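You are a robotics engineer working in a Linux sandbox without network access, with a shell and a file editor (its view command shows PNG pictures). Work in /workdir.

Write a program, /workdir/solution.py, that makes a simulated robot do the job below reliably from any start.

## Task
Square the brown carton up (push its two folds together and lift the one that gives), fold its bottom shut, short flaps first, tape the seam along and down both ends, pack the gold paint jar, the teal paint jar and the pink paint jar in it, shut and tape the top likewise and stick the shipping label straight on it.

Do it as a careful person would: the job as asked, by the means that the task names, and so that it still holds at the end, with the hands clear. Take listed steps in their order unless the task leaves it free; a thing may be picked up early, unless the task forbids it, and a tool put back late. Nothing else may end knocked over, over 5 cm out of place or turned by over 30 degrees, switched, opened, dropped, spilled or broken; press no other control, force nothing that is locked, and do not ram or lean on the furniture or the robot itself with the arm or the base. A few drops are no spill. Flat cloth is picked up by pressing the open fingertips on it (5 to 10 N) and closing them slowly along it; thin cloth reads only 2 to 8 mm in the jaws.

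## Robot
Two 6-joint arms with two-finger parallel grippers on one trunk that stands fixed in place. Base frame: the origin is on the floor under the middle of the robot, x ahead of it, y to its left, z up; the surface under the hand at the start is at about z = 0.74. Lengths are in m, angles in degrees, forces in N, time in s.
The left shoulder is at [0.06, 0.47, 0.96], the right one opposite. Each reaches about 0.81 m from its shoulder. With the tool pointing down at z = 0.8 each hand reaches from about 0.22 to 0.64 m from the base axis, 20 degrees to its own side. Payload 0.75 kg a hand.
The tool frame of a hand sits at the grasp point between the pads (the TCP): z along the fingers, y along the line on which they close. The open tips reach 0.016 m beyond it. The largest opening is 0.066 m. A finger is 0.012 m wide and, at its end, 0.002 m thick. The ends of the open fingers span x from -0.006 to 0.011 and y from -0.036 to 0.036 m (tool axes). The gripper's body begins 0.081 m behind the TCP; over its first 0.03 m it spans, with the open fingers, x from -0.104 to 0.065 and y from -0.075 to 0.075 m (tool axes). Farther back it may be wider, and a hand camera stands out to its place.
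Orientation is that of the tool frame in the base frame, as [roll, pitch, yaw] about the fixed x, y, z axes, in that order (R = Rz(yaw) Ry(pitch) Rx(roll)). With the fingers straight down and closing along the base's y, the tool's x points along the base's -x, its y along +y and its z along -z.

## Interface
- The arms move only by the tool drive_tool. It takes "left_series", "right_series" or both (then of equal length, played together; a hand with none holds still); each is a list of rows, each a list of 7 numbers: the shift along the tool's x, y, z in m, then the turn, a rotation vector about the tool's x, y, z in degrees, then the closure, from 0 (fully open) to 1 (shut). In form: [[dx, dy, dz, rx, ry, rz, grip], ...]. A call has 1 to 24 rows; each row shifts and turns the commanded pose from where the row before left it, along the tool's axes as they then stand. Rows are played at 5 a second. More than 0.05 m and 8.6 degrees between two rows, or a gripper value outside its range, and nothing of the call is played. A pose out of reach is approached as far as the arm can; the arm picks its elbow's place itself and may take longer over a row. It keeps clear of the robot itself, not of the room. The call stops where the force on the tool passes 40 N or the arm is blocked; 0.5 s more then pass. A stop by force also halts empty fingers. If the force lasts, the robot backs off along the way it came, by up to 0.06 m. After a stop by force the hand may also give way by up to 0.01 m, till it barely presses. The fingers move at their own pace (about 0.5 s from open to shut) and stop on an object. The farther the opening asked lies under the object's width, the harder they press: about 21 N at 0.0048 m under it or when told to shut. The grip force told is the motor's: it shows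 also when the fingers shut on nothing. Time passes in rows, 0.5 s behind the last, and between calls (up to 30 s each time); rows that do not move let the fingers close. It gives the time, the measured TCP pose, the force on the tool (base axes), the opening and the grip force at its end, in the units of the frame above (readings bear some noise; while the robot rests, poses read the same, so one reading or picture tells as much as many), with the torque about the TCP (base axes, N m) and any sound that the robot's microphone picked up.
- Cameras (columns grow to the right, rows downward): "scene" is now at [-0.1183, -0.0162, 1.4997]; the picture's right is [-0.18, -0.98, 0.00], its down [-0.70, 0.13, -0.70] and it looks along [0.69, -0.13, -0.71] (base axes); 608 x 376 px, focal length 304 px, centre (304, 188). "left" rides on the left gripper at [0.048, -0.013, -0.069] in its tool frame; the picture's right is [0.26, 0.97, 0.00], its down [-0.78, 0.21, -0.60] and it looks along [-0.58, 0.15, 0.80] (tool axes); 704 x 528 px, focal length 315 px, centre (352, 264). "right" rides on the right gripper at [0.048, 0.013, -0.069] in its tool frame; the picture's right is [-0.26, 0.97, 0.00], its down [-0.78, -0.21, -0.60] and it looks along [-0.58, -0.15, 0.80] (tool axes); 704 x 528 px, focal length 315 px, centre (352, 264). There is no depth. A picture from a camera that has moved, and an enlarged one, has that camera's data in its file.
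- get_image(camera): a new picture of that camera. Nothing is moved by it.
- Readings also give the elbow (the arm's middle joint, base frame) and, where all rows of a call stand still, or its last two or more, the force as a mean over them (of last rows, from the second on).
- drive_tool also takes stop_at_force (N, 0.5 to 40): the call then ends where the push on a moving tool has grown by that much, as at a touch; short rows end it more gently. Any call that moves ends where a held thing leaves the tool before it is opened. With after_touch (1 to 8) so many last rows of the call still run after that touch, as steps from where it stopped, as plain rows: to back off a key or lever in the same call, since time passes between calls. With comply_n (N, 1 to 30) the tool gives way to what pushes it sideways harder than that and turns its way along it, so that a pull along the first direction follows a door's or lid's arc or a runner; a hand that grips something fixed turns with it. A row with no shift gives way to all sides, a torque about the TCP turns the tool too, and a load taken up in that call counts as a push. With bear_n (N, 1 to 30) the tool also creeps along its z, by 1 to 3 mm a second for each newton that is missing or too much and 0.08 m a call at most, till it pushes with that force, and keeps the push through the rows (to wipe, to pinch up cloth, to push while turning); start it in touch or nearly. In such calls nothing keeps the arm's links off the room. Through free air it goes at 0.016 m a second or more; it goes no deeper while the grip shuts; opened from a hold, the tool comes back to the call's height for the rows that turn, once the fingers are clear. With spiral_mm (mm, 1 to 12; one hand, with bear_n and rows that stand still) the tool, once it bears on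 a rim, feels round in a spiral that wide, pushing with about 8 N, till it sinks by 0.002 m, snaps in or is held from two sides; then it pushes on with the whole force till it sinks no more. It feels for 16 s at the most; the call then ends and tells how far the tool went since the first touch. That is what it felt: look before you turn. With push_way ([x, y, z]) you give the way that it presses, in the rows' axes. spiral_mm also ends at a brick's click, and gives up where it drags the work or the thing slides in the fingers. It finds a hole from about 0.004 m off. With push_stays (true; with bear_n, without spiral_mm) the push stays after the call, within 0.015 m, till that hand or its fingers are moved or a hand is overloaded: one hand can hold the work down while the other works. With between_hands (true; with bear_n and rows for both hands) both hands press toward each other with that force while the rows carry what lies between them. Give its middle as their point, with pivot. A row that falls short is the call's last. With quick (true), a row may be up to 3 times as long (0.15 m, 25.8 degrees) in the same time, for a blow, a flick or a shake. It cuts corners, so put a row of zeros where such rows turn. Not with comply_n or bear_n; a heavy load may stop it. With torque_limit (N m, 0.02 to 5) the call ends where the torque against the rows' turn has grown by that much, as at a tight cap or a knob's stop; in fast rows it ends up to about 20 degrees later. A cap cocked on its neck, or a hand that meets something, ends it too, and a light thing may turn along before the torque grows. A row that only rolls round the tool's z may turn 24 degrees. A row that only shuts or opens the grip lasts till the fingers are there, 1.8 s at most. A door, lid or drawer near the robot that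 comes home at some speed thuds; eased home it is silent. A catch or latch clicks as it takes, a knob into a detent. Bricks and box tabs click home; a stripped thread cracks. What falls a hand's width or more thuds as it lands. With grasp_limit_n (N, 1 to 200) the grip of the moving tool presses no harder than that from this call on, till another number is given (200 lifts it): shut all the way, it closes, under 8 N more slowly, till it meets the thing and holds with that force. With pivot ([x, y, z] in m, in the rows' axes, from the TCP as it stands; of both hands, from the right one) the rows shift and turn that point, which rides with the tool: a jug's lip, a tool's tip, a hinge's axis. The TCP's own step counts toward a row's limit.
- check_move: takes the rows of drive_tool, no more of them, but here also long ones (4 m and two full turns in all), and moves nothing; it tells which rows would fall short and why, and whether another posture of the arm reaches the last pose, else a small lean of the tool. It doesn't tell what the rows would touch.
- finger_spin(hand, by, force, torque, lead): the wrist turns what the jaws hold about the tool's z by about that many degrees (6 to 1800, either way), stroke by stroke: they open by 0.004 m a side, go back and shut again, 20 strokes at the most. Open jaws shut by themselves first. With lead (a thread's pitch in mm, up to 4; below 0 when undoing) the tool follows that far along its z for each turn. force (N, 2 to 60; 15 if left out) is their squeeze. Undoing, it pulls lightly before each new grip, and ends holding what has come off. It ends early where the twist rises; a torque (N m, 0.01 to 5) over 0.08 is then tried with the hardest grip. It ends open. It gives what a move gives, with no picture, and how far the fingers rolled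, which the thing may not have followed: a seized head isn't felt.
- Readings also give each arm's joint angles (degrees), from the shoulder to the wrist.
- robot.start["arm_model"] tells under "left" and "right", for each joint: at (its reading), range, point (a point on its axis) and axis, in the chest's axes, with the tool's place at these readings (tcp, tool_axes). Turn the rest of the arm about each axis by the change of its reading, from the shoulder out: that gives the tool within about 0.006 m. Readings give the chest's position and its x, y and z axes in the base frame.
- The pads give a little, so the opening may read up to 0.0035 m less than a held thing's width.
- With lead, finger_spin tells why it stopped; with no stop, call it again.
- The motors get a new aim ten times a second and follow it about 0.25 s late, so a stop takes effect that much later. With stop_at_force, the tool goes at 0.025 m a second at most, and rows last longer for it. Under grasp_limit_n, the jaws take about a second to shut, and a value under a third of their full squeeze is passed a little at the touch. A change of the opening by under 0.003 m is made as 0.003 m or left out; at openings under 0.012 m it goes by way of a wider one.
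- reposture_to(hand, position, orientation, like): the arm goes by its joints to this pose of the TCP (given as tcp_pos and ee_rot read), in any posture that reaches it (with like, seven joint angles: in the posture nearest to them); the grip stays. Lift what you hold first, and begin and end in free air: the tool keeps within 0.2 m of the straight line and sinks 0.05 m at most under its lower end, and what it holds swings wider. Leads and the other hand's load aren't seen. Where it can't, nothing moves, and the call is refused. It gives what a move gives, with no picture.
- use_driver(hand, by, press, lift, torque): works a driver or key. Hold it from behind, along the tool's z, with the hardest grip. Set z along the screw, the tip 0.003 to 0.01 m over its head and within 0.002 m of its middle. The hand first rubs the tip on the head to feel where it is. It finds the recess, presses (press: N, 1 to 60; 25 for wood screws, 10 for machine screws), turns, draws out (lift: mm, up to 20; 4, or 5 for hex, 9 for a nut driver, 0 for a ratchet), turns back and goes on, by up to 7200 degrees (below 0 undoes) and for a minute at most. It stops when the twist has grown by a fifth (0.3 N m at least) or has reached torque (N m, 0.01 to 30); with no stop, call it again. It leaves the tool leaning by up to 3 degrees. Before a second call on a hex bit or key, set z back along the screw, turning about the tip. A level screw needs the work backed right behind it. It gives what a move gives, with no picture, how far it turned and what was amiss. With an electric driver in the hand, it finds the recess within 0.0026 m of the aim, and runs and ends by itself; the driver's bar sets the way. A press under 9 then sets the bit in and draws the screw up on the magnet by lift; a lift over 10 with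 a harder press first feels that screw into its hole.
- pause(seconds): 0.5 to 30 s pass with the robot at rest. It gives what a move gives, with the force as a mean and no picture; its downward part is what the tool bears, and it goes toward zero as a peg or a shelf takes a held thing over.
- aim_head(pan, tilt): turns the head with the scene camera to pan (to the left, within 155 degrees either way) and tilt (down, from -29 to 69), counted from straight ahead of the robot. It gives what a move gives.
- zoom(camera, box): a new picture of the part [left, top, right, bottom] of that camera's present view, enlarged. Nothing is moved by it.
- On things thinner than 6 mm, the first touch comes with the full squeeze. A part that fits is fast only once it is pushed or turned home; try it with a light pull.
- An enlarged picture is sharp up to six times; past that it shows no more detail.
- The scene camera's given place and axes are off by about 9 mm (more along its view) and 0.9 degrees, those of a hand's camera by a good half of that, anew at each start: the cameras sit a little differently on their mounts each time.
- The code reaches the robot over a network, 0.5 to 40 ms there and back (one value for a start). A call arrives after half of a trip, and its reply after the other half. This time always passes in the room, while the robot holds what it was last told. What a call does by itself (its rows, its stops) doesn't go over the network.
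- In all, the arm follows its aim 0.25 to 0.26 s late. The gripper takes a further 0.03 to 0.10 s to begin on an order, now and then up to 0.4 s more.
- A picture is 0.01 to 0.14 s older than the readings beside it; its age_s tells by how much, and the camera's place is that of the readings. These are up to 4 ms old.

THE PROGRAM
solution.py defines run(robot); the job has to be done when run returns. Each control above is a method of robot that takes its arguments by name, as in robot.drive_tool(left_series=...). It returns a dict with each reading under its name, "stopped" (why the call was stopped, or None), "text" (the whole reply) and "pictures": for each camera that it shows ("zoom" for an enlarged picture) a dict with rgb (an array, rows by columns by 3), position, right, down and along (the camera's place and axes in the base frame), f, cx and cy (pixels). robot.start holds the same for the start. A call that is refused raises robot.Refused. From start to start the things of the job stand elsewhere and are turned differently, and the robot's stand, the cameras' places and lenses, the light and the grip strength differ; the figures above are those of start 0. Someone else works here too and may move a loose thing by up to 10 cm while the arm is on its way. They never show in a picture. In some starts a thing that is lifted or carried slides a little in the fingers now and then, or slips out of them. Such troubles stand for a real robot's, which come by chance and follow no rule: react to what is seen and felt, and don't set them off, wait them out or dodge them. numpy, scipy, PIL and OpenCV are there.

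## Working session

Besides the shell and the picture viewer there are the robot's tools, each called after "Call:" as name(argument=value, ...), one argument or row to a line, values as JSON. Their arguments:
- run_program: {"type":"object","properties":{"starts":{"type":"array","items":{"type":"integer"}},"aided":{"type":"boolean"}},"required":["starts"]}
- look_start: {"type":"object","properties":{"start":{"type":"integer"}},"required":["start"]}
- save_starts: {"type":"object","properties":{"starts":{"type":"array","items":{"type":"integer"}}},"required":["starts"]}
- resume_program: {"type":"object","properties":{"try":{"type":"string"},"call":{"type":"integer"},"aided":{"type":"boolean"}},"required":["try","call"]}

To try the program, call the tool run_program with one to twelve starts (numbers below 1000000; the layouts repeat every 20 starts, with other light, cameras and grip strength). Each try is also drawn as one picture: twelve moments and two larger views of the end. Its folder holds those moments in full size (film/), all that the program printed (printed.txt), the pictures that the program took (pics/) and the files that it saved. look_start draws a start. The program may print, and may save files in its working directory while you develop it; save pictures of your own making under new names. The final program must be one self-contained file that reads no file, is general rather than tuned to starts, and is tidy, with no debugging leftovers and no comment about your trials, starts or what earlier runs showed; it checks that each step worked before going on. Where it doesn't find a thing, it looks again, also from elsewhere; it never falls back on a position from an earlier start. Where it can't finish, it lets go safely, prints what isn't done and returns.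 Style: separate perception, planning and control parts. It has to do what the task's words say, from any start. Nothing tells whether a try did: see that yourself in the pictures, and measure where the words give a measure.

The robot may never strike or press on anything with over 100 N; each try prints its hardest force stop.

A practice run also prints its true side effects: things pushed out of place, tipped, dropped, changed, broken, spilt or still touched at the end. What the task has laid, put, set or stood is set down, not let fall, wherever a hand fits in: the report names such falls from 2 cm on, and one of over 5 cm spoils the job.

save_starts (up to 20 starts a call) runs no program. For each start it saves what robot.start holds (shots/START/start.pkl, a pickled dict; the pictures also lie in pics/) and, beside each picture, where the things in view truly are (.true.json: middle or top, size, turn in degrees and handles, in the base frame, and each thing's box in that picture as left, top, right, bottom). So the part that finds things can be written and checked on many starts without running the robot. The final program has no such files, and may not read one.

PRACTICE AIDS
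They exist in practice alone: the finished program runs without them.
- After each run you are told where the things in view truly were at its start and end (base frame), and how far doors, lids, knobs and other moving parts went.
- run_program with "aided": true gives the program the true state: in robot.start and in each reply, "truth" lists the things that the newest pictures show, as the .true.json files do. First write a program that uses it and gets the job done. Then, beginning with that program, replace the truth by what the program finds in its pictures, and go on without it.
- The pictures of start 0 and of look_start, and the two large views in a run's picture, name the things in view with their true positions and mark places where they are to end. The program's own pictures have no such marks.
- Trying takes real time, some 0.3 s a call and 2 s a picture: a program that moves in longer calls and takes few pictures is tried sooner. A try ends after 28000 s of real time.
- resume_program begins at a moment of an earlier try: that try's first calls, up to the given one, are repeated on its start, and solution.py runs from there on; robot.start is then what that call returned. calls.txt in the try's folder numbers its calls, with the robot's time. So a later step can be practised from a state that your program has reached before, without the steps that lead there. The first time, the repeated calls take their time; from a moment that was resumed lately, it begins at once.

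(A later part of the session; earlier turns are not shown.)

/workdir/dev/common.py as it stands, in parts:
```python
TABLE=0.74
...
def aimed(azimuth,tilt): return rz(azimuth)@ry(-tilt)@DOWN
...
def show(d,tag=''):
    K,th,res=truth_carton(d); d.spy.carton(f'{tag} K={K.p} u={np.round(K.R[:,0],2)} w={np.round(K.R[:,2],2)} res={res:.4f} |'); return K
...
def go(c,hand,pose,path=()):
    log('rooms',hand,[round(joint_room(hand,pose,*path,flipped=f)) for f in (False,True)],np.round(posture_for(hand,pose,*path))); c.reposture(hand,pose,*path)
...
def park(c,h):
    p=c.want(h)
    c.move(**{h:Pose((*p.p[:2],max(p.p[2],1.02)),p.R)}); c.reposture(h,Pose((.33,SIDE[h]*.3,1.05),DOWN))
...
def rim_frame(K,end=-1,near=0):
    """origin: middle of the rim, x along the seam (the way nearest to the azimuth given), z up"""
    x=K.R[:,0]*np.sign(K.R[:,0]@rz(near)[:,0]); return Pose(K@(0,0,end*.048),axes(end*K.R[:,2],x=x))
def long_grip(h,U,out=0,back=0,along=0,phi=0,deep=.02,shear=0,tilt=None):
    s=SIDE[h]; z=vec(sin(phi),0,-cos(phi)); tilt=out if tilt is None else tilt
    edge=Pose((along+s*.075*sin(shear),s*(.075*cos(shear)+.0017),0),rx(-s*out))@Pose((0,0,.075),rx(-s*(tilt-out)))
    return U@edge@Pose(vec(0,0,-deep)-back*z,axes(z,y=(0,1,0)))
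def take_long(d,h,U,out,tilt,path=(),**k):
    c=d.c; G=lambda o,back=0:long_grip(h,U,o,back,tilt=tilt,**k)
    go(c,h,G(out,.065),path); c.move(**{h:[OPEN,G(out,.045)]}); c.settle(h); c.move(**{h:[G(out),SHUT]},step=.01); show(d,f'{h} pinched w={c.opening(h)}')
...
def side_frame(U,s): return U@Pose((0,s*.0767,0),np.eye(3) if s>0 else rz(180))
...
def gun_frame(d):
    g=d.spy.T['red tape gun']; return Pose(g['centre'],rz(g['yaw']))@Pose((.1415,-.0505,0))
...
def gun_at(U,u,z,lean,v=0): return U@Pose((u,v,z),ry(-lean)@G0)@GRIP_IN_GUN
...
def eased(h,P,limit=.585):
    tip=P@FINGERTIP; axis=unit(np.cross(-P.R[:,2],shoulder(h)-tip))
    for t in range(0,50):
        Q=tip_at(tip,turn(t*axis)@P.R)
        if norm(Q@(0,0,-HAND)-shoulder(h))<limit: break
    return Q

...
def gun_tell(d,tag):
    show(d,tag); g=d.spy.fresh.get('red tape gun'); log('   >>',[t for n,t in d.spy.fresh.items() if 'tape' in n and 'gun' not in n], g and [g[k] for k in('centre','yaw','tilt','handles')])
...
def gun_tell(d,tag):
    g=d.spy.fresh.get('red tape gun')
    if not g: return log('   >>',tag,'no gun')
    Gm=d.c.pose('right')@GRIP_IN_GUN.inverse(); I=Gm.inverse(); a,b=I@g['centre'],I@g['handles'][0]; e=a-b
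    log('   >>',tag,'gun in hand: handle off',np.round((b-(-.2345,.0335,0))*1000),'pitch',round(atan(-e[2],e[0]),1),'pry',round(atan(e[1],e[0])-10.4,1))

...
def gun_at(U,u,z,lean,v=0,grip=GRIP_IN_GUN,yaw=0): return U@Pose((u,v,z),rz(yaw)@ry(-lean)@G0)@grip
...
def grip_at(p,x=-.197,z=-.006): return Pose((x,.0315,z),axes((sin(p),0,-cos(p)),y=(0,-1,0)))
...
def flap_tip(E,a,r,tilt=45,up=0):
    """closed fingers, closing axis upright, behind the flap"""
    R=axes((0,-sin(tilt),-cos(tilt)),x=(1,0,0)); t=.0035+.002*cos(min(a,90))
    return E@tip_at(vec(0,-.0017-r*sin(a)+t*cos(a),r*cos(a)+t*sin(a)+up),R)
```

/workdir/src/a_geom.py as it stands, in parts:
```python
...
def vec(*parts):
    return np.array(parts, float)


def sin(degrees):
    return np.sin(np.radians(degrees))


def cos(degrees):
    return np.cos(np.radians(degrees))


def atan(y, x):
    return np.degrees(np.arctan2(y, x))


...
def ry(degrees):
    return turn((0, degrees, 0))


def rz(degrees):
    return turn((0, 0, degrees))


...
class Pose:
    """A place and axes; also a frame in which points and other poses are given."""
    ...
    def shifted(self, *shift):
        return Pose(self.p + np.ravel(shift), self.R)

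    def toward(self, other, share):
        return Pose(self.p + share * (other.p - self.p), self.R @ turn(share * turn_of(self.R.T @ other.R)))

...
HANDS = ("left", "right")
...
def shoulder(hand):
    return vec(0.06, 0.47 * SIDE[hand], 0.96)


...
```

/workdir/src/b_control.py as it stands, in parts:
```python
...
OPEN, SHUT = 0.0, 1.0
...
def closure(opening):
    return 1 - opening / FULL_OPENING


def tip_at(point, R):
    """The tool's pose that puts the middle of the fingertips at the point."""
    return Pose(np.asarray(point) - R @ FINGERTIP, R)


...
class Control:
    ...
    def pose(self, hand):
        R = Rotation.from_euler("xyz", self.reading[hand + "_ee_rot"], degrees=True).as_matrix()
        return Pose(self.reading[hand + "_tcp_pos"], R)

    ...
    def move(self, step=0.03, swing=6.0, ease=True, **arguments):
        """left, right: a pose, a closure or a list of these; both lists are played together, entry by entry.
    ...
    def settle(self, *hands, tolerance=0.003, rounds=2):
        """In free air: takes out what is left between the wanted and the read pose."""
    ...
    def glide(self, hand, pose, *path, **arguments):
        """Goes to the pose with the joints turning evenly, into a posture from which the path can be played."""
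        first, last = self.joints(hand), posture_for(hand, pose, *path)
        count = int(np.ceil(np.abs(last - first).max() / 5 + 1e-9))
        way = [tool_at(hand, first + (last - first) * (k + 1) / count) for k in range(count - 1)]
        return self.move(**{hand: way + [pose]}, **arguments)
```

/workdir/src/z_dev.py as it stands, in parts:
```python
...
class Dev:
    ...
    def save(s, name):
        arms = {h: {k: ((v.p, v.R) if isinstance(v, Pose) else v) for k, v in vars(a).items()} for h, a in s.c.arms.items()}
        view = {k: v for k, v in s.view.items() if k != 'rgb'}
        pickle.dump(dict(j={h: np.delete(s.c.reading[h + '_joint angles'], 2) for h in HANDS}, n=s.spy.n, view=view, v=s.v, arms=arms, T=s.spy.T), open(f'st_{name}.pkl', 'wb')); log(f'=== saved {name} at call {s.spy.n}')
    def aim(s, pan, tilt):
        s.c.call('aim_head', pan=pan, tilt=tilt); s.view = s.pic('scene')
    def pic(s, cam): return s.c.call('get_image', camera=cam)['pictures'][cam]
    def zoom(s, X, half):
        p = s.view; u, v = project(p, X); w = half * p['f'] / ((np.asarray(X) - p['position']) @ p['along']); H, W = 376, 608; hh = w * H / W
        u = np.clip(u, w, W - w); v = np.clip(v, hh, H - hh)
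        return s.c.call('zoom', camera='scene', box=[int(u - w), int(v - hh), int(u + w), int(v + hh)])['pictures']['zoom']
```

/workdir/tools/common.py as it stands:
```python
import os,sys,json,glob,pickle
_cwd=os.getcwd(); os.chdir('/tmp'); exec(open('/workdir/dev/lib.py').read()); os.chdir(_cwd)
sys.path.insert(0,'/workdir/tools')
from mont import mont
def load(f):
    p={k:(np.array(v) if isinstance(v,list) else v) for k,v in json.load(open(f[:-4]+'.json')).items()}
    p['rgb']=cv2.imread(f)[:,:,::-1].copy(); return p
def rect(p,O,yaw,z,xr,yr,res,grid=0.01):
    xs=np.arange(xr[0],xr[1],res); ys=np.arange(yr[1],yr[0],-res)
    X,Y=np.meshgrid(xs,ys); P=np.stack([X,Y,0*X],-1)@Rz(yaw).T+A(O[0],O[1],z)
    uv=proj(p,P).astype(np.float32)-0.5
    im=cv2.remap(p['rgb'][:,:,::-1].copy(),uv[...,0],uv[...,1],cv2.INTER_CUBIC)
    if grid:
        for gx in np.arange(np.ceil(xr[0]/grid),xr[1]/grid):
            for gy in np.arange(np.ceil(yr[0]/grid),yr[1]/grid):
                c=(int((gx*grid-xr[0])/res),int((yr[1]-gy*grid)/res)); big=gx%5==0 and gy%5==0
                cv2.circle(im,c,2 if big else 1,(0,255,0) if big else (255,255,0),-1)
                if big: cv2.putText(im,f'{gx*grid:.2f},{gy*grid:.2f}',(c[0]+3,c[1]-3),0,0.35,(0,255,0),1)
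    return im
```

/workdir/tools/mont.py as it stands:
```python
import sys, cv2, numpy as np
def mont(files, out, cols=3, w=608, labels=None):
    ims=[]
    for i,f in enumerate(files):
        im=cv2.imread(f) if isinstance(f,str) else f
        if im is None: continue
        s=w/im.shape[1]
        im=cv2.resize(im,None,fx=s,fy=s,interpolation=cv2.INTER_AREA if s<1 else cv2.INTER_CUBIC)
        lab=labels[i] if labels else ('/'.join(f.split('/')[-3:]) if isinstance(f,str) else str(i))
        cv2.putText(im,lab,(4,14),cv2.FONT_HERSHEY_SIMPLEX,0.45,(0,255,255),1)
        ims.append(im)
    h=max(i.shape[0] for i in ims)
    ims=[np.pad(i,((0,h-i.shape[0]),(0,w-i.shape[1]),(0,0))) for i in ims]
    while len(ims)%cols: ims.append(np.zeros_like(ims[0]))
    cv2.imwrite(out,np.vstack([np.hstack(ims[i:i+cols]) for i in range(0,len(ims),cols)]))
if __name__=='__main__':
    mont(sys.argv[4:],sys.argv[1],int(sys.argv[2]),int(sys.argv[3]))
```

```bash
cd /workdir && cat dev/common.py
```

```text
TABLE=0.74
DOWN=axes((0,0,-1),y=(0,1,0))
def flat_frame(d):
    t=d.spy.T['brown carton']; return Pose((*t['centre'][:2],TABLE),rz(t['yaw']+90))
def lean(side,tilt): return axes((0,-side*sin(tilt),-cos(tilt)),x=(-1,0,0))
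def feel_table(c,poses):
    z={}
    for dz in (.004,0,-.004,-.008,-.012,-.016,-.02):
        W={h:P.shifted(0,0,dz) for h,P in poses.items() if h not in z}
        if not W: break
        c.move(**W,step=.005)
        for h in W:
            if c.pose(h).p[2]-c.want(h).p[2]>.0032: z[h]=c.pose(h).p[2]-poses[h].p[2]
    return z
def aimed(azimuth,tilt): return rz(azimuth)@ry(-tilt)@DOWN
def move_jar(d,name,xy,hand='left',az=None,tilt=0):
    c=d.c; p=np.array(d.spy.T[name+' paint jar']['centre']); p[2]=.785; q=vec(*xy,.786)
    a=lambda p:atan(*(p-shoulder(hand))[1::-1]) if az is None else az
    P,Q=Pose(p,aimed(a(p),tilt)),Pose(q,aimed(a(q),tilt))
    c.move(**{hand:[OPEN,P.shifted(0,0,.09),P,SHUT,P.shifted(0,0,.09),Q.shifted(0,0,.09),Q,OPEN,Q.shifted(0,0,.1)]})
    log('jar',name,d.spy.T[name+' paint jar'])
def truth_carton(d,fresh=True):
    """carton frame K (u to the left wall, v front->back, w bottom->top), fold angle"""
    T={n[13:]:t for n,t in (d.spy.fresh if fresh else d.spy.T).items() if n.startswith('brown carton') and 'inside' not in n}
    th=[t['now'] if n!='back wall' else 180-t['now'] for n,t in T.items() if n.endswith('wall')]; th=th[0] if th else d.v.get('theta',90)
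    s=.15*vec(-cos(th),sin(th),0); n=vec(sin(th),cos(th),0); h=.00175
    mid={'front':-s/2-(0,h,0),'back':s/2+(0,h,0),'left':vec(.11,0,0)+h*n,'right':vec(-.11,0,0)-h*n}; a=[]; b=[]
    for name,t in T.items():
        w=name.split()
        if not w: a.append(mid['front']); b.append(t['centre'])
        elif w[-1]=='wall': a.append(mid[w[0]]); b.append(t['centre'])
        elif w[-1]=='flap': a.append(mid[w[0]]+vec(0,0,(.048 if w[0] in('front','back') else .044)*(1 if w[1]=='top' else -1))); b.append(t['pivot'])
    a,b=np.array(a),np.array(b); R=Rotation.align_vectors(b-b.mean(0),a-a.mean(0))[0].as_matrix(); K=Pose(b.mean(0)-R@a.mean(0),R)
    d.v['theta']=th
    return K,th,np.abs(K@a-b).max()
def show(d,tag=''):
    K,th,res=truth_carton(d); d.spy.carton(f'{tag} K={K.p} u={np.round(K.R[:,0],2)} w={np.round(K.R[:,2],2)} res={res:.4f} |'); return K
def fresh_dev(robot,shut=HANDS,aim=(-5,50)):
    d=Dev(robot)
    for h in shut: d.c.arms[h].grip=SHUT
    d.aim(*aim); return d
def go(c,hand,pose,path=()):
    log('rooms',hand,[round(joint_room(hand,pose,*path,flipped=f)) for f in (False,True)],np.round(posture_for(hand,pose,*path))); c.reposture(hand,pose,*path)
def hug(d,K,K2,half,squeeze=.008,beta=42,top=.16,centre=(0,0,0),axis=0,tag='hug'):
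    """carry the carton from K to K2 between the open fingertips"""
    c=d.c; a=np.eye(3)[axis]*np.sign(K.R[1,axis]); dirn=unit(-K.R[2]-K2.R[2]); dirn=unit(dirn-a*(a@dirn))
    def hand(h,C,gap,up=0):
        s=SIDE[h]; R=axes(-s*a*cos(beta)+dirn*sin(beta),x=dirn+s*a)
        return (C@Pose(vec(*centre)+s*a*(half+gap)-R@(-.006,0,.016),R)).shifted(0,0,up)
    mid=[K.toward(K2,t) for t in np.linspace(0,1,7)]
    path=[K.shifted(0,0,.02)]+[Pose((*P.p[:2],TABLE+.02+np.abs(P.R[2])@(.1135,.0785,.123)),P.R) for P in mid[1:-1]]+[K2.shifted(0,0,.02),K2]
    for h in HANDS: go(c,h,hand(h,K,.04,.1),[hand(h,C,0) for C in path])
    show(d,'above'); c.move(**{h:[OPEN,hand(h,K,.04)] for h in HANDS}); show(d,'gap 40'); c.move(**{h:hand(h,K,.015) for h in HANDS}); c.settle(*HANDS); show(d,'gap 15'); d.zoom(K.p,.25)
    for g in (0,-squeeze/2,-squeeze):
        c.move(**{h:hand(h,K,g) for h in HANDS},step=.005); show(d,f'{tag} gap {g}')
    d.zoom(K.p,.25)
    for i,C in enumerate(path):
        c.move(**{h:hand(h,C,-squeeze) for h in HANDS},step=.012,swing=5); K_=show(d,f'{tag} {i}'); log('      off',np.round((K_.p-C.p)*1000),np.round(turn_of(K_.R@C.R.T)))
        if norm(turn_of(K_.R@C.R.T))>25: d.zoom(K.p,.25); raise Trouble('lost')
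    c.move(**{h:[hand(h,K2,0),hand(h,K2,.04)] for h in HANDS},step=.008); show(d,f'RES {tag} released')
    c.move(**{h:hand(h,K2,.05,.12) for h in HANDS})
def flap_grip(h,C,back=0,out=0,phi=42,end=-1,deep=.018):
    """pinch on the short flap at the carton's end (-1 bottom), coming from the side that is up while it lies"""
    sg=np.sign(C.R[1,0]); side=sg*SIDE[h]; z=vec(0,-sin(phi),-end*cos(phi))
    return C@Pose((side*.1117,0,end*.044),turn((0,end*side*out,0)))@Pose(vec(0,0,end*(.075-deep))-back*z,axes(z,y=(sg,0,0)))
def park(c,h):
    p=c.want(h)
    c.move(**{h:Pose((*p.p[:2],max(p.p[2],1.02)),p.R)}); c.reposture(h,Pose((.33,SIDE[h]*.3,1.05),DOWN))
def tumble_pinch(d,K,K2,out=25):
    c=d.c
    mid=[K.toward(K2,t) for t in np.linspace(0,1,7)]
    path=[Pose((*P.p[:2],TABLE+.024+np.abs(P.R[2])@(.1135,.0785,.123)),P.R) for P in mid[1:]]+[K2.shifted(0,0,.008)]
    for h in HANDS: go(c,h,flap_grip(h,K,.08,8),[flap_grip(h,C,0,out) for C in [K]+path])
    c.move(**{h:[OPEN,flap_grip(h,K,.04,8)] for h in HANDS}); c.settle(*HANDS)
    c.move(**{h:flap_grip(h,K,0,8) for h in HANDS},step=.01); show(d,'in')
    c.move(**{h:[closure(.02),flap_grip(h,K,0,out)] for h in HANDS},step=.006); show(d,'splayed')
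    c.move(left=SHUT,right=SHUT); show(d,'shut')
    for i,C in enumerate(path):
        c.move(**{h:flap_grip(h,C,0,out) for h in HANDS},step=.012,swing=5); K_=show(d,f'tumble {i}'); log('      off',np.round((K_.p-C.p)*1000),np.round(turn_of(K_.R@C.R.T)))
        if norm(turn_of(K_.R@C.R.T))>25: d.zoom(K.p,.25); raise Trouble('lost')
    d.zoom(K2.p,.25)
    c.move(left=OPEN,right=OPEN); show(d,'RES open')
    c.move(**{h:[flap_grip(h,K2,0,10),flap_grip(h,K2,.06,10)] for h in HANDS},step=.015)
def rim_frame(K,end=-1,near=0):
    """origin: middle of the rim, x along the seam (the way nearest to the azimuth given), z up"""
    x=K.R[:,0]*np.sign(K.R[:,0]@rz(near)[:,0]); return Pose(K@(0,0,end*.048),axes(end*K.R[:,2],x=x))
def long_grip(h,U,out=0,back=0,along=0,phi=0,deep=.02,shear=0,tilt=None):
    s=SIDE[h]; z=vec(sin(phi),0,-cos(phi)); tilt=out if tilt is None else tilt
    edge=Pose((along+s*.075*sin(shear),s*(.075*cos(shear)+.0017),0),rx(-s*out))@Pose((0,0,.075),rx(-s*(tilt-out)))
    return U@edge@Pose(vec(0,0,-deep)-back*z,axes(z,y=(0,1,0)))
def take_long(d,h,U,out,tilt,path=(),**k):
    c=d.c; G=lambda o,back=0:long_grip(h,U,o,back,tilt=tilt,**k)
    go(c,h,G(out,.065),path); c.move(**{h:[OPEN,G(out,.045)]}); c.settle(h); c.move(**{h:[G(out),SHUT]},step=.01); show(d,f'{h} pinched w={c.opening(h)}')
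def shear_of(d,U):
    K,th,_=truth_carton(d); return (th-90)*np.sign(K.R[:,0]@U.R[:,0])*np.sign(K.R[:,1]@U.R[:,1])
def short_tip(U,e,a,r,y=.025,tilt=15,h='right',up=0):
    s=SIDE[h]; R=axes((.33,-s*sin(tilt),-cos(tilt)),y=(0,1,0)); t=.0035+.006*abs(cos(min(a,90)))
    return U@tip_at((e*(.11-r*sin(a)+t*cos(a)),-s*y,-.004+r*cos(a)+t*sin(a)+up),R)
def end_frame(V,e,shear=0):
    """frame on the hinge of a short flap: y outward, z up; V: rim frame whose y is normal to the short walls"""
    return V@Pose((e*.11*sin(shear),e*(.11*cos(shear)+.0017),-.004),np.eye(3) if e>0 else rz(180))
def wall_frame(d,end=-1):
    K,th,_=truth_carton(d); n=K.R@vec(sin(th),cos(th),0); n*=np.sign(n[1]); u=K.R[:,0]*np.sign(K.R[:,0]@n)
    V=Pose(K@(0,0,end*.048),axes(UP,y=n)); return V,atan(u@V.R[:,0],u@V.R[:,1])
def edge_grip(E,e,out=0,back=0,tilt=None,deep=.02):
    tilt=out if tilt is None else tilt
    return E@Pose((0,0,0),rx(-out))@Pose((0,0,.075),rx(out-tilt))@Pose((0,0,back-deep),axes(-UP,y=(0,e,0)))
def push_tip(E,e,a,r,tilt=25,up=0):
    R=axes((0,-sin(tilt),-cos(tilt)),x=(0,-1,0)); t=.0035+.006*cos(min(a,90))
    return E@Pose(vec(0,-.0017-r*sin(a)+t*cos(a),r*cos(a)+t*sin(a)+up)-R@(0,0,.016),R)
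def side_frame(U,s): return U@Pose((0,s*.0767,0),np.eye(3) if s>0 else rz(180))
def crimp_pose(E,e,y,z,tilt=12,v=.018):
    """E: hinge frame (y outward); the D405 side (+x of the rim frame) is raised"""
    R=axes((e*sin(tilt),0,-cos(tilt)),y=(0,e,0)); return E@tip_at((e*v,y,z),R)
def hold_pose(U,u,z,tilt=35,v=0):
    return tip_at(U@(u,v,z),aimed(U.yaw-35,tilt))
GRIP_IN_GUN=Pose((-.2015,.0315,-.008),axes((sin(30),0,-cos(30)),y=(0,1,0)))
def gun_frame(d):
    g=d.spy.T['red tape gun']; return Pose(g['centre'],rz(g['yaw']))@Pose((.1415,-.0505,0))
G0=np.column_stack([(0,0,-1),(1,0,0),(0,-1,0)])
def gun_at(U,u,z,lean,v=0): return U@Pose((u,v,z),ry(-lean)@G0)@GRIP_IN_GUN
def show_gun(d,U):
    g=d.spy.fresh.get('red tape gun'); log('      gun',g and {k:v for k,v in g.items() if k not in('name','box')})
def eased(h,P,limit=.585):
    tip=P@FINGERTIP; axis=unit(np.cross(-P.R[:,2],shoulder(h)-tip))
    for t in range(0,50):
        Q=tip_at(tip,turn(t*axis)@P.R)
        if norm(Q@(0,0,-HAND)-shoulder(h))<limit: break
    return Q

def gun_hover(P): return Pose(P.p+(0,0,.06),P.R@ry(-7)) if (P.R@ry(-7))[2,2]>P.R[2,2] else Pose(P.p+(0,0,.06),P.R@ry(7))
def take_gun(d):
    c=d.c; d.aim(-55,50); P=gun_frame(d)@GRIP_IN_GUN; d.v['P']=(P.p,P.R); H=gun_hover(P)
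    go(c,'right',P.shifted(0,0,.22)); c.move(right=OPEN); go(c,'right',H,[P]); c.move(right=H.toward(P,.15)); c.settle('right'); c.move(right=[P,SHUT,SHUT],step=.015)
    c.move(right=H.shifted(0,0,.02),step=.02); show_gun(d,None); c.glide('right',P.shifted(0,0,.25)); show_gun(d,None); log(c.reading['right_joint angles'])
def gun_tell(d,tag):
    show(d,tag); g=d.spy.fresh.get('red tape gun'); log('   >>',[t for n,t in d.spy.fresh.items() if 'tape' in n and 'gun' not in n], g and [g[k] for k in('centre','yaw','tilt','handles')])
PITCH=35
GRIP_IN_GUN=Pose((-.197,.0315,-.006),axes((sin(PITCH),0,-cos(PITCH)),y=(0,-1,0)))
def gun_plan(G):
    p=G@GRIP_IN_GUN.p; az=atan(*(p-shoulder('right'))[1::-1]); yaw=max(G.yaw,az+16)
    def at(a,dyaw=0,up=0):
        R=rz(yaw+dyaw)@ry(a); foot=R@(vec(.012,.0315,-.029)-GRIP_IN_GUN.p)
        return Pose((*p[:2],TABLE-foot[2]+up),R@GRIP_IN_GUN.R)
    down=[at(0,up=.065),at(0)]
    rise=[at(a,a*.5,-.002) for a in (10,20,30,40,50,58)]
    return down,rise,[at(58,29,.1)]+[at(58,t,.16) for t in (60,90,120,150)]
def take_gun(d):
    c=d.c; d.aim(-55,50); G=gun_frame(d); d.v['G']=(G.p,G.R); down,rise,spin=gun_plan(G)
    go(c,'right',Pose(down[0].p+(0,0,.16),aimed(0,10))); c.move(right=OPEN); c.glide('right',down[0].shifted(0,0,.04),*down,*rise); log('   >>',c.reading['right_joint angles'])
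    c.move(right=down[0].toward(down[1],.15)); c.settle('right'); c.move(right=[down[1],SHUT,SHUT],step=.015); gun_tell(d,'gripped'); d.zoom(G.p-(.12,0,0),.2)
    c.move(right=rise[:3],step=.015); gun_tell(d,'30'); c.move(right=rise[3:],step=.015); gun_tell(d,'58'); d.zoom(G.p-(.12,0,-.05),.2)
    c.move(right=spin,step=.025,swing=7); gun_tell(d,'spun')
def gun_tell(d,tag):
    g=d.spy.fresh.get('red tape gun')
    if not g: return log('   >>',tag,'no gun')
    Gm=d.c.pose('right')@GRIP_IN_GUN.inverse(); I=Gm.inverse(); a,b=I@g['centre'],I@g['handles'][0]; e=a-b
    log('   >>',tag,'gun in hand: handle off',np.round((b-(-.2345,.0335,0))*1000),'pitch',round(atan(-e[2],e[0]),1),'pry',round(atan(e[1],e[0])-10.4,1))

def true_grip(d):
    g=d.spy.fresh['red tape gun']; Gm=d.c.pose('right')@GRIP_IN_GUN.inverse(); I=Gm.inverse(); a,b=I@g['centre'],I@g['handles'][0]; e=a-b
    R=ry(atan(-e[2],e[0]))@rz(atan(e[1],norm(e[::2]))-10); return Pose((a+b)/2-R@(-.188,.042,0),R).inverse()@GRIP_IN_GUN
def gun_at(U,u,z,lean,v=0,grip=GRIP_IN_GUN,yaw=0): return U@Pose((u,v,z),rz(yaw)@ry(-lean)@G0)@grip
def roller_true(d,U):
    if 'red tape gun' not in d.spy.fresh: return
    G=U.inverse()@d.c.pose('right')@true_grip(d).inverse(); n=G.R[:,0]; return f"roller {np.round(G.p*1000)} lean {atan(n[0],-n[2]):.0f} side {atan(n[1],norm(n[::2])):.0f}"
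def grip_at(p,x=-.197,z=-.006): return Pose((x,.0315,z),axes((sin(p),0,-cos(p)),y=(0,-1,0)))
GRIP_IN_GUN=grip_at(61)
def gun_plan(G):
    g=grip_at(35); p=G@g.p; az=atan(*(p-shoulder('right'))[1::-1]); yaw=max(G.yaw,az+16)
    def at(a,dyaw=0,up=0,tool=None):
        R=rz(yaw+dyaw)@ry(a); foot=R@(vec(.012,.0315,-.029)-g.p)
        return Pose((*p[:2],TABLE-foot[2]+up),rz(yaw+dyaw)@ry(a-26 if tool is None else tool)@g.R)
    return [at(0,up=.065,tool=0),at(0,tool=0)],[at(a,a*.5,tool=0) for a in (10,20,30,34)],[at(50,35,.05),at(65,70,.1),at(65,100,.14),at(65,130,.14)]
def take_gun(d):
    c=d.c; d.aim(-55,50); G=gun_frame(d); d.v['G']=(G.p,G.R); down,rise,spin=gun_plan(G); d.aim(-25,50)
    go(c,'right',Pose(down[0].p+(0,0,.16),aimed(0,10))); c.move(right=OPEN); c.glide('right',down[0].shifted(0,0,.04),*down,*rise)
    c.move(right=down[0].toward(down[1],.15)); c.settle('right'); c.move(right=[down[1],SHUT,SHUT],step=.015); c.move(right=[SHUT,SHUT],grasp_limit_n=9); gun_tell(d,'gripped')
    c.move(right=rise[:2],step=.015); gun_tell(d,'20'); c.move(right=rise[2:],step=.015); gun_tell(d,'34'); d.zoom(G.p-(.12,0,-.07),.2)
    c.move(right=[SHUT,SHUT],grasp_limit_n=200); c.move(right=spin,step=.025,swing=7); gun_tell(d,'spun')
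def fold_longs(d,U,u0=-.045):
    c=d.c; RL=aimed(U.yaw-12,32)
    def L(a,r=.052,up=0):
        t=.0035+.002*cos(min(a,90))+(.075-r)*.4*max(0,cos(min(a*1.6,90)))
        return tip_at(side_frame(U@Pose((u0,0,0)),1)@(0,-.0017-r*sin(a)+t*cos(a),r*cos(a)+t*sin(a)+up),RL)
    def T(a,r=.045,tilt=45,u=u0+.016,**k): return flap_tip(side_frame(U@Pose((u,0,0)),-1),a,r,tilt=tilt,**k)
    go(c,'left',L(-30,.07,up=.03),[L(90)]); go(c,'right',T(-30,.07,up=.03),[T(90)])
    c.move(left=[SHUT,L(-22,.055)],right=[SHUT,T(-25,.055)]); c.settle(*HANDS)
    lead=lambda P,a:P.shifted(U.R@vec(0,-.008*cos(a),-.005*sin(a)))
    for As in ((0,15,30,45,60),(75,90)):
        c.move(left=[lead(L(a),a) for a in As],right=[T(a) for a in As],step=.006); show(d,f'flap {As}')
    c.move(left=L(90,up=-.008),right=T(90,up=-.012),step=.006); show(d,'pressed')
    H=lambda v,z,u=u0:tip_at(U@(u,v,z),RL)
    c.move(left=[closure(.02),H(.018,-.004),closure(.04),H(.008,-.004),closure(.05),H(0,-.004)],step=.006); show(d,'left over seam')
    c.move(left=Pose((*c.pose('left').p[:2],H(0,-.013).p[2]),RL),step=.006); d.zoom(U.p,.22)
    c.move(right=[T(90,up=.01),T(30,.07,up=.03),T(0,.1,up=.06)]); return show(d,'RES left holds')

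def flap_tip(E,a,r,tilt=45,up=0):
    """closed fingers, closing axis upright, behind the flap"""
    R=axes((0,-sin(tilt),-cos(tilt)),x=(1,0,0)); t=.0035+.002*cos(min(a,90))
    return E@tip_at(vec(0,-.0017-r*sin(a)+t*cos(a),r*cos(a)+t*sin(a)+up),R)
```

```bash
cd /workdir && cat dev/x.py; echo ------; cat dev/opening.py dev/run.py; echo ------; cat tools/dry.py tools/m.sh tools/b.sh; ls runs | tail -5; ls runs/075*; ls *.pkl runs/064*/ runs/070*/
```

```text
def run(robot):
    d=Dev(robot,'/workdir/runs/070_start10/st_topend.pkl'); c=d.c; real=robot.start['text']
    K=show(d,'start'); U=rim_frame(K,near=-45); g=gun_at(U,-.095,-.004,8,grip=Pose((0,0,0))).inverse()@c.want('right')
    def to(*pts,step=.005,z=None,**k):
        n=len(c.sounds); c.move(right=[gun_at(U,*p,grip=g) for p in pts],step=step,swing=3,**k); log('   >>',np.round(pts[-1],3),roller_true(d,U))
        if z is not None: d.zoom(U@(z,0,.0),.12)
        return len(c.sounds)-n
    to((-.1,.025,8),(-.115,.03,25),(-.115,.035,50),(-.112,.024,66),step=.008)
    a=vec(sin(52),-cos(52)); b=vec(-cos(52),-sin(52)); p=vec(-.112,.024)
    for k in (0,.005,-.005):
        q=p+k*b; done=0
        for t in (.012,.02,.028):
            if to((*(q+t*a),66),step=.004): done=1; break
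        show(d)
        if done: break
        to((*q,66))
    to((-.13,.03,60),(-.15,.04,40),(-.16,.06,15),step=.01); show(d); to((-.1,.1,0),(.06,.12,-10),step=.02,z=-.1)
------
def open_tube(d,tl=36,tr=33):
    c=d.c; F=flat_frame(d); RL,RR=lean(1,tl),lean(-1,tr); x0=-.005
    L=lambda y,z:F@tip_at((x0,y,z),RL); R=lambda y,z:F@tip_at((x0,y,z),RR)
    c.reposture('left',L(.128,.06)); c.reposture('right',R(-.278,.06))
    c.move(left=[SHUT,L(.128,.04),L(.128,.016)],right=[SHUT,R(-.278,.04),R(-.278,.016)])
    z=feel_table(c,{'left':L(.128,0.008),'right':R(-.278,0.008)}); zl,zr=z['left']+.008,z['right']+.008
    tips=lambda:[F.inverse()@(c.pose(h)@FINGERTIP)-(0,0,z) for h,z in (('left',zl),('right',zr))]
    span=lambda:norm(np.subtract(*tips()))
    push=lambda:-(F.R.T@c.reading['right_ft_force'])[1]
    def note(tag): a,b=tips(); d.spy.carton(f'{tag} L={a[1:]} R={b[1:]} dist={norm(a-b):.4f} push={push():.0f}')
    c.move(left=L(.128,zl+.001),right=R(-.278,zr+.008),step=.005)
    c.move(left=L(.11,zl-.0005),step=.005)
    bias=0; y=-.262
    for h,limit in ((.007,22),(.0083,22),(.0058,22),(.0075,28),(.009,28),(.006,28)):
        for k in range(4):
            c.move(right=[R(y-.012,zr+h+bias+.004),R(y-.012,zr+h+bias)],step=.005)
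            c.move(right=R(y+.006,zr+h+bias),step=.005); note(f'RES touch {h}')
            err=tips()[1][2]-h
            if abs(err)<.0005: break
            bias-=.7*err
        z0=zr+h+bias; flat=span(); yy=y+.01
        c.move(right=R(yy,z0+.015),step=.005)
        while push()<limit-2 and yy<y+.05:
            yy+=np.clip((limit-push())/2000,.002,.006); c.move(right=R(yy,z0+.015),step=.004); note('RES push')
        flat=span(); lead=yy-y
        arc=lambda th,push,inward=0:R(y+.15-(.15-inward)*cos(th)+push,z0+(.15-inward)*sin(th))
        c.move(right=[arc(14,lead-.001),arc(23,lead-.006)],step=.008); note(f'RES arc 23 gain={flat-span():.4f}')
        if flat-span()>.003: break
        c.move(right=[arc(14,lead-.006),arc(4,.004),R(y-.012,z0+.004)],step=.008); note('RES down')
    else: raise Trouble('no give')
    c.move(right=[arc(32,.5*lead),arc(45,.007),arc(58,.005,.002)],step=.008); note('arc 58')
    for th,inw in ((66,.005),(74,.008),(83,.009)):
        c.move(right=arc(th,.004,inw),step=.008); note(f'arc {th}')
    c.move(right=[arc(th,.002,.005) for th in (75,67,59,51,43)]+[arc(35,-.006,.003)],step=.006); note('RES released')
    c.move(left=[L(.135,zl+.004),L(.15,zl+.03),L(.24,.2)],right=[arc(35,-.05),arc(35,-.08).shifted(0,0,.12)],step=.02); note('RES away')
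def overbend(d,tops=(112,122,130),phi=50):
    c=d.c; K,th0,_=truth_carton(d)
    B=K@(vec(-.11,0,0)-.075*vec(-cos(th0),sin(th0),0))
    def grip(th,back=0,lift=0):
        s,n=vec(-cos(th),sin(th),0),vec(sin(th),cos(th),0); z=cos(phi)*vec(0,0,1)-sin(phi)*s
        return Pose(B+K.R@(.095*s-.00175*n+(0,lift,-.119+.014)-back*z),K.R@axes(z,y=n))
    log('room',[round(joint_room('right',grip(t))) for t in (th0,70,90,110,130)])
    c.reposture('right',grip(th0,.09)); c.move(right=[closure(.05),grip(th0,.04)]); c.settle('right'); show(d,'before')
    d.pic('right')
    c.move(right=grip(th0),step=.01); show(d,'in'); d.pic('right'); c.move(right=SHUT); show(d,'shut')
    now=th0
    for top in tops:
        for th in list(np.arange(now+12,top,12))+[top]:
            c.move(right=grip(th,0,.002),step=.008,swing=4); show(d,f'cmd {th:.0f}')
        if top==tops[-1]: d.zoom(K.p,.25)
        c.move(right=[grip(t,0,.002) for t in np.linspace(top,90,6)[1:]],step=.008,swing=4); show(d,'cmd 90')
        c.move(right=[grip(90),OPEN]); show(d,f'RES open after {top}'); c.call('pause',seconds=3); show(d,'RES later'); now=90
        if top!=tops[-1]: c.move(right=SHUT)
    c.move(right=grip(90,.1)); show(d,'RES out'); d.zoom(K.p,.25)
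def run(robot):
    d=Dev(robot,'/workdir/runs/026_start10/st_clear.pkl'); c=d.c
    d.aim(-5,50)
    open_tube(d); d.save('opened'); d.zoom(flat_frame(d).p,.25)
    overbend(d); d.save('square')
------
"""dry.py [state.pkl]: runs solution.py on a kinematic stub (static truth); prints low joint rooms"""
import sys,os,pickle,runpy,numpy as np
from scipy.spatial.transform import Rotation as Ro
os.makedirs('/tmp/dry',exist_ok=True); os.chdir('/tmp/dry')
S=runpy.run_path('/workdir/solution.py'); Pose=S['Pose']; wrap=S['wrap']; JR=S['JOINT_RANGE']
def near(h,P,j0):
    j=S['joints_for'](h,S['within_reach'](h,P))
    return min((j0+wrap(o-j0) for o in (j,S['flip_wrist'](j))),key=lambda o:np.linalg.norm(o-j0))
class Fake:
    class Refused(Exception): pass
    def __init__(s,st):
        s.T=list(st['T'].values()); s.P={h:Pose(*st['arms'][h]['want']) for h in S['HANDS']}; s.g={h:st['arms'][h]['grip'] for h in s.P}; s.n=0
        s.j={h:np.array(st['j'][h]) if 'j' in st else S['posture_for'](h,s.P[h]) for h in s.P}
        s.view=dict(st['view'],rgb=np.zeros((376,608,3),np.uint8)); s.start=s.r()
    def r(s):
        o=dict(time_s=0,stopped=None,text='',truth=s.T,pictures={k:s.view for k in('scene','left','right','zoom')})
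        for h,P in s.P.items(): o.update({h+'_joint angles':list(np.insert(s.j[h],2,0)),h+'_tcp_pos':list(P.p),h+'_ee_rot':list(Ro.from_matrix(P.R).as_euler('xyz',degrees=True)),h+'_ft_force':[0,0,0],h+'_ft_torque':[0,0,0],h+'_width':max(.004,.066*(1-s.g[h])),h+'_gripper_force':20*s.g[h]})
        return o
    def __getattr__(s,name):
        def f(**k):
            s.n+=1
            if name=='drive_tool':
                for h in s.P:
                    room=180; far=0
                    for r in k.get(h+'_series',[]):
                        s.P[h]=s.P[h]@Pose(r[:3],S['turn'](r[3:6])); s.g[h]=r[6]; s.j[h]=near(h,s.P[h],s.j[h])
                        room=min(room,np.minimum(s.j[h]-JR[:,0],JR[:,1]-s.j[h]).min()); far=max(far,S['norm'](S['within_reach'](h,s.P[h]).p-s.P[h].p))
                    if room<10 or far>0 or s.j[h][2]<30: print('call',s.n,h,'room',round(room),'far',round(far,3),np.round(s.P[h].p,3),np.round(s.j[h]))
            if name=='reposture_to':
                s.P[k['hand']]=Pose(k['position'],Ro.from_euler('xyz',k['orientation'],degrees=True).as_matrix()); s.j[k['hand']]=np.delete(k['like'],2)
            return s.r()
        return f
import re
st=sys.argv[1] if len(sys.argv)>1 else re.findall(r"Dev\(robot,'([^']+)'",open('/workdir/solution.py').read())[-1]
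R=Fake(pickle.load(open(st,'rb'))); S['run'](R); print('dry ok',R.n,'calls')
#!/bin/bash
# m.sh n cols width : montage of the last n pictures of the last run + condensed log
cd /workdir; R=$(ls -d runs/* | tail -1); python3 tools/mont.py v/a.png ${2:-3} ${3:-480} $(ls $R/pics/*.png | tail -${1:-6})
grep -E "${4:-#|TRUTH|saved|!!|>>}" $R/log.txt | sed -E 's/C\[.*tilt[0-9]+//; s/res=[0-9.]+//; s/ bw=[0-9]+//; s/ rw=[0-9]+//; s/ +/ /g; s/TRUTH //; s/ [lrbf][tb]f=-?[0-3]\b//g; s/ room=[0-9]{2}//; s/ t=[0-9.]+//; s/\[ /[/g' | sed -E "s/ p=\[[^]]*\]//; s/ g=[0-9]+//; s/!! None /!! /" | cut -c1-200
#!/bin/bash
cd /workdir; cat src/a_geom.py src/b_control.py src/z_dev.py dev/common.py ${1:-dev/x.py} > solution.py; python3 -m py_compile solution.py
071_start10
072_start10
073_start10
074_start10
075_start10
calls.txt
film
film.png
log.txt
pics
printed.txt
solution.py
runs/064_start10/:
calls.txt
film
film.png
log.txt
pics
printed.txt
solution.py
st_gun.pkl
st_held.pkl
st_yawed.pkl

runs/070_start10/:
calls.txt
film
film.png
log.txt
pics
printed.txt
solution.py
st_nearwall.pkl
st_topend.pklls: cannot access '*.pkl': No such file or directory
```

```bash
cd /workdir && for r in 034 049 051 064 069 070 071; do echo "=== $r"; f=$(ls -d runs/$r*); awk '/^def run\(robot\)/{p=1} p' $f/solution.py | head -60; done
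```

```text
=== 034
def run(robot):
    d=Dev(robot,'/workdir/runs/026_start10/st_clear.pkl'); c=d.c
    d.aim(-5,50)
    open_tube(d); d.save('held')
=== 049
def run(robot):
    d=Dev(robot,'/workdir/runs/042_start10/st_tumbled.pkl'); c=d.c
    park(c,'left'); park(c,'right')
    K=show(d,'start'); V,sh=wall_frame(d); V2=Pose((.39,0,V.p[2])); log('shear',sh)
    G=lambda h,V,sh,out,back=0,tilt=None:edge_grip(end_frame(V,SIDE[h],sh),SIDE[h],out,back,tilt)
    for h in HANDS: go(c,h,G(h,V,sh,7,.06,12))
    c.move(**{h:[OPEN,G(h,V,sh,7,.045,12)] for h in HANDS}); c.settle(*HANDS); c.move(**{h:[G(h,V,sh,7,0,12),SHUT] for h in HANDS},step=.01); show(d,'pinched')
    c.move(**{h:G(h,V2,sh,12) for h in HANDS},step=.01); way=-np.sign(sh)
    for top in (50,):
        c.move(**{h:[G(h,V2,way*t,12) for t in np.linspace(0,top,5)] for h in HANDS},step=.01); show(d,f'shear {top}')
        c.move(**{h:[G(h,V2,way*t,12) for t in np.linspace(top,0,5)] for h in HANDS},step=.01); show(d,'back')
    c.move(**{h:[G(h,V2,0,0),OPEN,G(h,V2,0,0,.06,15)] for h in HANDS},step=.01); show(d,'RES released'); d.save('square')
    V,sh=wall_frame(d); log('shear',sh)
    T=lambda h,a,r=.052,**k:push_tip(end_frame(V,SIDE[h],sh),SIDE[h],a,r,**k)
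    for h in HANDS: go(c,h,T(h,-30,.07,up=.05),[T(h,140)])
    c.move(**{h:[closure(.05),T(h,-25,.06)] for h in HANDS}); c.settle(*HANDS)
    for top in (95,140):
        for a in ((10,30,60) if top<100 else (110,125)): c.move(**{h:T(h,a) for h in HANDS},step=.008); show(d,f'flap {a}')
        c.move(**{h:[T(h,a) for a in (top-15,top)] for h in HANDS},step=.008); show(d,f'flap {top}'); d.zoom(V.p,.22)
        c.move(**{h:[T(h,a) for a in np.arange(top-15,30,-15)] for h in HANDS},step=.008); show(d,f'RES back from {top}'); d.save(f'short{top}')
    c.move(**{h:T(h,0,.06,up=.06) for h in HANDS}); c.call('pause',seconds=10); show(d,'RES 10 s later'); d.zoom(V.p,.22); d.save('shorts')
=== 051
def run(robot):
    d=Dev(robot,'/workdir/runs/049_start10/st_shorts.pkl'); c=d.c
    K=show(d,'start'); V,sh=wall_frame(d)
    C=lambda h,y,z:crimp_pose(end_frame(V,SIDE[h],sh),SIDE[h],y,z)
    for h in HANDS: go(c,h,C(h,-.012,.075),[C(h,0,-.025)])
    c.move(**{h:[OPEN,C(h,-.012,.055)] for h in HANDS}); c.settle(*HANDS)
    for z in (.02,0): c.move(**{h:C(h,-.014,z) for h in HANDS},step=.008); show(d,f'down {z}')
    c.call('pause',seconds=30); c.call('pause',seconds=30)
    c.move(**{h:C(h,-.012,.055) for h in HANDS},step=.008); show(d,'RES after 60 s')
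    c.move(**{h:C(h,-.016,-.025) for h in HANDS},step=.008); show(d,'down'); d.zoom(V.p,.22)
    c.move(**{h:[closure(.04),C(h,-.008,-.025),closure(.025),C(h,-.004,-.025)] for h in HANDS},step=.008); show(d,'half')
    c.move(left=SHUT,right=SHUT); show(d,f'shut {c.opening("left")} {c.opening("right")}'); d.zoom(V.p,.22)
    c.move(**{h:[closure(.03),C(h,-.01,-.025),OPEN,C(h,-.016,-.025),C(h,-.016,.02),C(h,-.016,.07)] for h in HANDS},step=.008); show(d,'RES up'); d.zoom(V.p,.22); d.save('crimped')
=== 064
def run(robot):
    d=Dev(robot,'/workdir/runs/051_start10/st_crimped.pkl'); c=d.c
    park(c,'left'); park(c,'right')
    K=show(d,'start'); U=rim_frame(K,near=-90); U2=Pose((.365,-.11,U.p[2]),rz(-35))
    G=lambda h,U,out,back=0:long_grip(h,U,out,back)
    take_long(d,'right',U,0,6,[G('right',U.toward(U2,t),6) for t in (0,.5,1)])
    c.move(right=[G('right',U.toward(U2,t).shifted(0,0,.012),6) for t in np.linspace(0,1,4)]+[G('right',U2,3)],step=.015)
    c.move(right=[OPEN,G('right',U2,3,.06)],step=.015); K=show(d,'released'); d.save('yawed')
    U=rim_frame(K,near=-45) if robot.start['text'] else U2
    K=fold_longs(d,U); d.save('held'); U=rim_frame(K,near=-45) if robot.start['text'] else U2
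    take_gun(d); G=lambda u,z,l:gun_at(U,u,z,l,grip=GRIP_IN_GUN)
    c.glide('right',G(.18,.03,-10),G(.15,-.04,-10)); gun_tell(d,'over'); d.aim(-15,45)
    c.move(right=G(.16,-.03,-10),step=.02,swing=4); c.settle('right'); gun_tell(d,'behind'); d.zoom(U@(.15,0,.1),.25); d.pic('right'); d.pic('left'); d.save('gun')
    if not robot.start['text']: c.move(right=[G(*p) for p in ((.1,-.04,-10),(.1,.02,-10),(.04,.01,0),(-.1,.01,52),(-.11,-.04,55),(-.12,-.04,15))])
=== 069
def run(robot):
    d=Dev(robot,'/workdir/runs/064_start10/st_gun.pkl'); c=d.c; real=robot.start['text']
    K=show(d,'start'); U=rim_frame(K,near=-45); g=true_grip(d) if real else grip_at(49)
    def to(*pts,step=.005,z=None):
        n=c.sounds.count('rip'); c.move(right=[gun_at(U,*p,grip=g) for p in pts],step=step,swing=3); log('   >>',np.round(pts[-1],3),roller_true(d,U))
        if z is not None: d.zoom(U@(z,0,.0),.12)
        return c.sounds.count('rip')-n
    to((.14,-.005,-42),step=.02)
    for u in (.110,.104,.098,.092):
        if to((u,-.005,-42)): break
    to((.12,0,-42),(.12,.035,-35),(.11,.035,-10),(.105,.035,8),step=.01); d.pic('left'); d.zoom(U@(.1,0,0),.1); d.save('faredge')
    if real: g=true_grip(d)
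    to((.1,.025,8)); to((.1,-.004,8)); to((.045,-.004,8),z=.08)
    L=c.want('left'); c.move(left=[L.shifted(0,0,.02),L.shifted(0,0,.04),SHUT,L.shifted(0,.2,.08)],step=.02); show(d,'left up')
    to((0,-.004,8),step=.008); show(d); to((-.045,-.004,12),step=.008); show(d); to((-.1,-.004,15),step=.008,z=-.04); show(d); d.save('topend')
=== 070
def run(robot):
    d=Dev(robot,'/workdir/runs/069_start10/st_faredge.pkl'); c=d.c; real=robot.start['text']
    K=show(d,'start'); U=rim_frame(K,near=-45); g=true_grip(d) if real else grip_at(49)
    def to(*pts,step=.005,z=None):
        n=c.sounds.count('rip'); c.move(right=[gun_at(U,*p,grip=g) for p in pts],step=step,swing=3); log('   >>',np.round(pts[-1],3),roller_true(d,U))
        if z is not None: d.zoom(U@(z,0,.0),.12)
        return c.sounds.count('rip')-n
    to((.1,.025,8),(.1,-.004,8)); to((.045,-.004,8))
    RS=U.R@rx(-45)@aimed(0,10); S=lambda z,u=.0,v=.05:tip_at(U@(u,v,z),RS)
    L=c.want('left'); c.move(left=[L.shifted(0,0,.03),SHUT,S(.04,-.04,.08),S(.025,0,.08)],step=.015); 
    to((-.03,-.004,8)); c.move(left=[S(.02),S(-.010)],step=.006); show(d,'left down')
    to((-.095,-.004,8),z=-.04); show(d); d.save('topend')
    to((-.1,.025,8),(-.12,.028,25),(-.138,.02,50),(-.14,-.015,60),step=.008)
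    for u in (-.116,-.110,-.104,-.098,-.092):
        if to((u,-.015,60)): break
    show(d); d.save('nearwall')
    to((u,-.03,60)); to((u,-.04,60))
    for l in (45,35,25,15): to((-.118,-.04,l))
    to((-.16,-.04,15),(-.18,0,15)); show(d); to((-.18,.05,15),(-.1,.1,0),(.1,.15,-20),step=.02,z=-.1)
=== 071
def run(robot):
    d=Dev(robot,'/workdir/runs/070_start10/st_nearwall.pkl'); c=d.c; real=robot.start['text']
    K=show(d,'start'); U=rim_frame(K,near=-45); g=gun_at(U,-.092,-.015,60,grip=Pose((0,0,0))).inverse()@c.want('right')
    def to(*pts,step=.005,z=None):
        n=c.sounds.count('rip'); c.move(right=[gun_at(U,*p,grip=g) for p in pts],step=step,swing=3); log('   >>',np.round(pts[-1],3),roller_true(d,U))
        if z is not None: d.zoom(U@(z,0,.0),.12)
        return c.sounds.count('rip')-n
    for u,z in ((-.086,-.008),(-.08,-.004),(-.074,0),(-.068,.004),(-.062,.008)):
        if to((u,z,60)): break
    show(d)
    to((u,z-.012,60)); to((u,z-.024,60))
    for l in (45,35,25): to((-.09,-.04,l))
    to((-.16,-.04,15),(-.18,0,15)); show(d); to((-.18,.05,15),(-.1,.1,0),(.06,.12,-10),step=.02,z=-.1)
```

```bash
cd /workdir && cat >> dev/common.py <<'EOF'
def gun_plan(G,x0=-.22,p1=72):
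    g=grip_at(35,x0); p=G@g.p; az=atan(*(p-shoulder('right'))[1::-1]); yaw=max(G.yaw,az+16)
    def at(a,dyaw=0,up=0):
        R=rz(yaw+dyaw)@ry(a); foot=R@(vec(.012,.0315,-.029)-g.p)
        return Pose((*p[:2],TABLE-foot[2]+up),rz(yaw+dyaw)@ry(max(0,a-(p1-35)))@g.R)
    return [at(0,up=.065),at(0)],[at(a,a*.5) for a in (10,20,30,p1-35)],[at(50,25,-.004),at(58,29,-.004)],[at(65,45,.05),at(70,70,.08),at(70,100,.1),at(70,130,.1)]
def take_gun(d,x0=-.22,p1=72):
    c=d.c; d.aim(-55,50); G=gun_frame(d); d.v['G']=(G.p,G.R); down,rise,stand,spin=gun_plan(G,x0,p1); d.aim(-30,50)
    go(c,'right',Pose(down[0].p+(0,0,.16),aimed(0,10))); c.move(right=OPEN); c.glide('right',down[0].shifted(0,0,.04),*down,*rise,*stand)
    c.move(right=down[0].toward(down[1],.15)); c.settle('right'); c.move(right=[down[1],SHUT,SHUT],step=.015); c.move(right=[SHUT,SHUT],grasp_limit_n=9); gun_tell(d,'gripped')
    c.move(right=rise[:2],step=.015); gun_tell(d,'20'); c.move(right=rise[2:],step=.015); gun_tell(d,'pivoted'); d.zoom(G.p-(.12,0,-.07),.2)
    c.move(right=[SHUT,SHUT],grasp_limit_n=200); c.move(right=stand,step=.015); gun_tell(d,'stands'); c.move(right=spin,step=.025,swing=7); gun_tell(d,'spun')
GRIP_IN_GUN=grip_at(72,-.22)
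EOF
cat > dev/x.py <<'EOF'
def run(robot):
    d=Dev(robot,'/workdir/runs/051_start10/st_crimped.pkl'); c=d.c; real=robot.start['text']
    park(c,'left'); park(c,'right')
    K=show(d,'start'); U=rim_frame(K,near=-90); U2=Pose((.338,-.145,U.p[2]),rz(-25))
    G=lambda h,U,out,back=0:long_grip(h,U,out,back)
    take_long(d,'right',U,0,6,[G('right',U.toward(U2,t),6) for t in (0,.5,1)])
    c.move(right=[G('right',U.toward(U2,t).shifted(0,0,.012),6) for t in np.linspace(0,1,4)]+[G('right',U2,3)],step=.015)
    c.move(right=[OPEN,G('right',U2,3,.06)],step=.015); K=show(d,'released'); d.save('yawed')
    U=rim_frame(K,near=-45) if real else U2
    K=fold_longs(d,U); d.save('held'); U=rim_frame(K,near=-45) if real else U2
    take_gun(d); G=lambda u,z,l:gun_at(U,u,z,l,grip=GRIP_IN_GUN)
    c.glide('right',G(.16,.03,10),G(.15,-.03,5)); gun_tell(d,'over'); d.aim(-20,45)
    c.move(right=G(.15,-.03,5),step=.02,swing=4); c.settle('right'); gun_tell(d,'behind'); d.zoom(U@(.15,0,.1),.3); d.pic('right'); d.pic('left'); d.save('gun')
    if not real: c.move(right=[G(*p) for p in ((.1,-.04,0),(.1,.02,5),(.04,.0,8),(-.1,.0,8),(-.13,.02,52),(-.10,-.04,60),(-.13,-.04,15))])
EOF
cat >> dev/common.py <<'EOF'
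def fold_longs(d,U,u0=-.045):
    c=d.c; RL=eased('left',tip_at(U@(u0,0,-.013),aimed(U.yaw-22,30)),.575).R
    def L(a,r=.052,up=0):
        t=.0035+.002*cos(min(a,90))+(.075-r)*.4*max(0,cos(min(a*1.6,90)))
        return tip_at(side_frame(U@Pose((u0,0,0)),1)@(0,-.0017-r*sin(a)+t*cos(a),r*cos(a)+t*sin(a)+up),RL)
    def T(a,r=.045,tilt=45,u=u0+.016,**k): return flap_tip(side_frame(U@Pose((u,0,0)),-1),a,r,tilt=tilt,**k)
    go(c,'left',L(-30,.07,up=.03),[L(90)]); go(c,'right',T(-30,.07,up=.03),[T(90)])
    c.move(left=[SHUT,L(-22,.055)],right=[SHUT,T(-25,.055)]); c.settle(*HANDS)
    lead=lambda P,a:P.shifted(U.R@vec(0,-.008*cos(a),-.005*sin(a)))
    for As in ((0,15,30,45,60),(75,90)):
        c.move(left=[lead(L(a),a) for a in As],right=[T(a) for a in As],step=.006); show(d,f'flap {As}')
    c.move(left=L(90,up=-.008),right=T(90,up=-.012),step=.006); show(d,'pressed')
    H=lambda v,z,u=u0:tip_at(U@(u,v,z),RL)
    c.move(left=[closure(.02),H(.018,-.004),closure(.04),H(.008,-.004),closure(.05),H(0,-.004)],step=.006); show(d,'left over seam')
    c.move(left=Pose((*c.pose('left').p[:2],H(0,-.013).p[2]),RL),step=.006); d.zoom(U.p,.22)
    c.move(right=[T(90,up=.01),T(30,.07,up=.03),T(0,.1,up=.06)]); return show(d,'RES left holds')
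EOF
tools/b.sh && python3 tools/dry.py
```

```text
dry ok 54 calls
```

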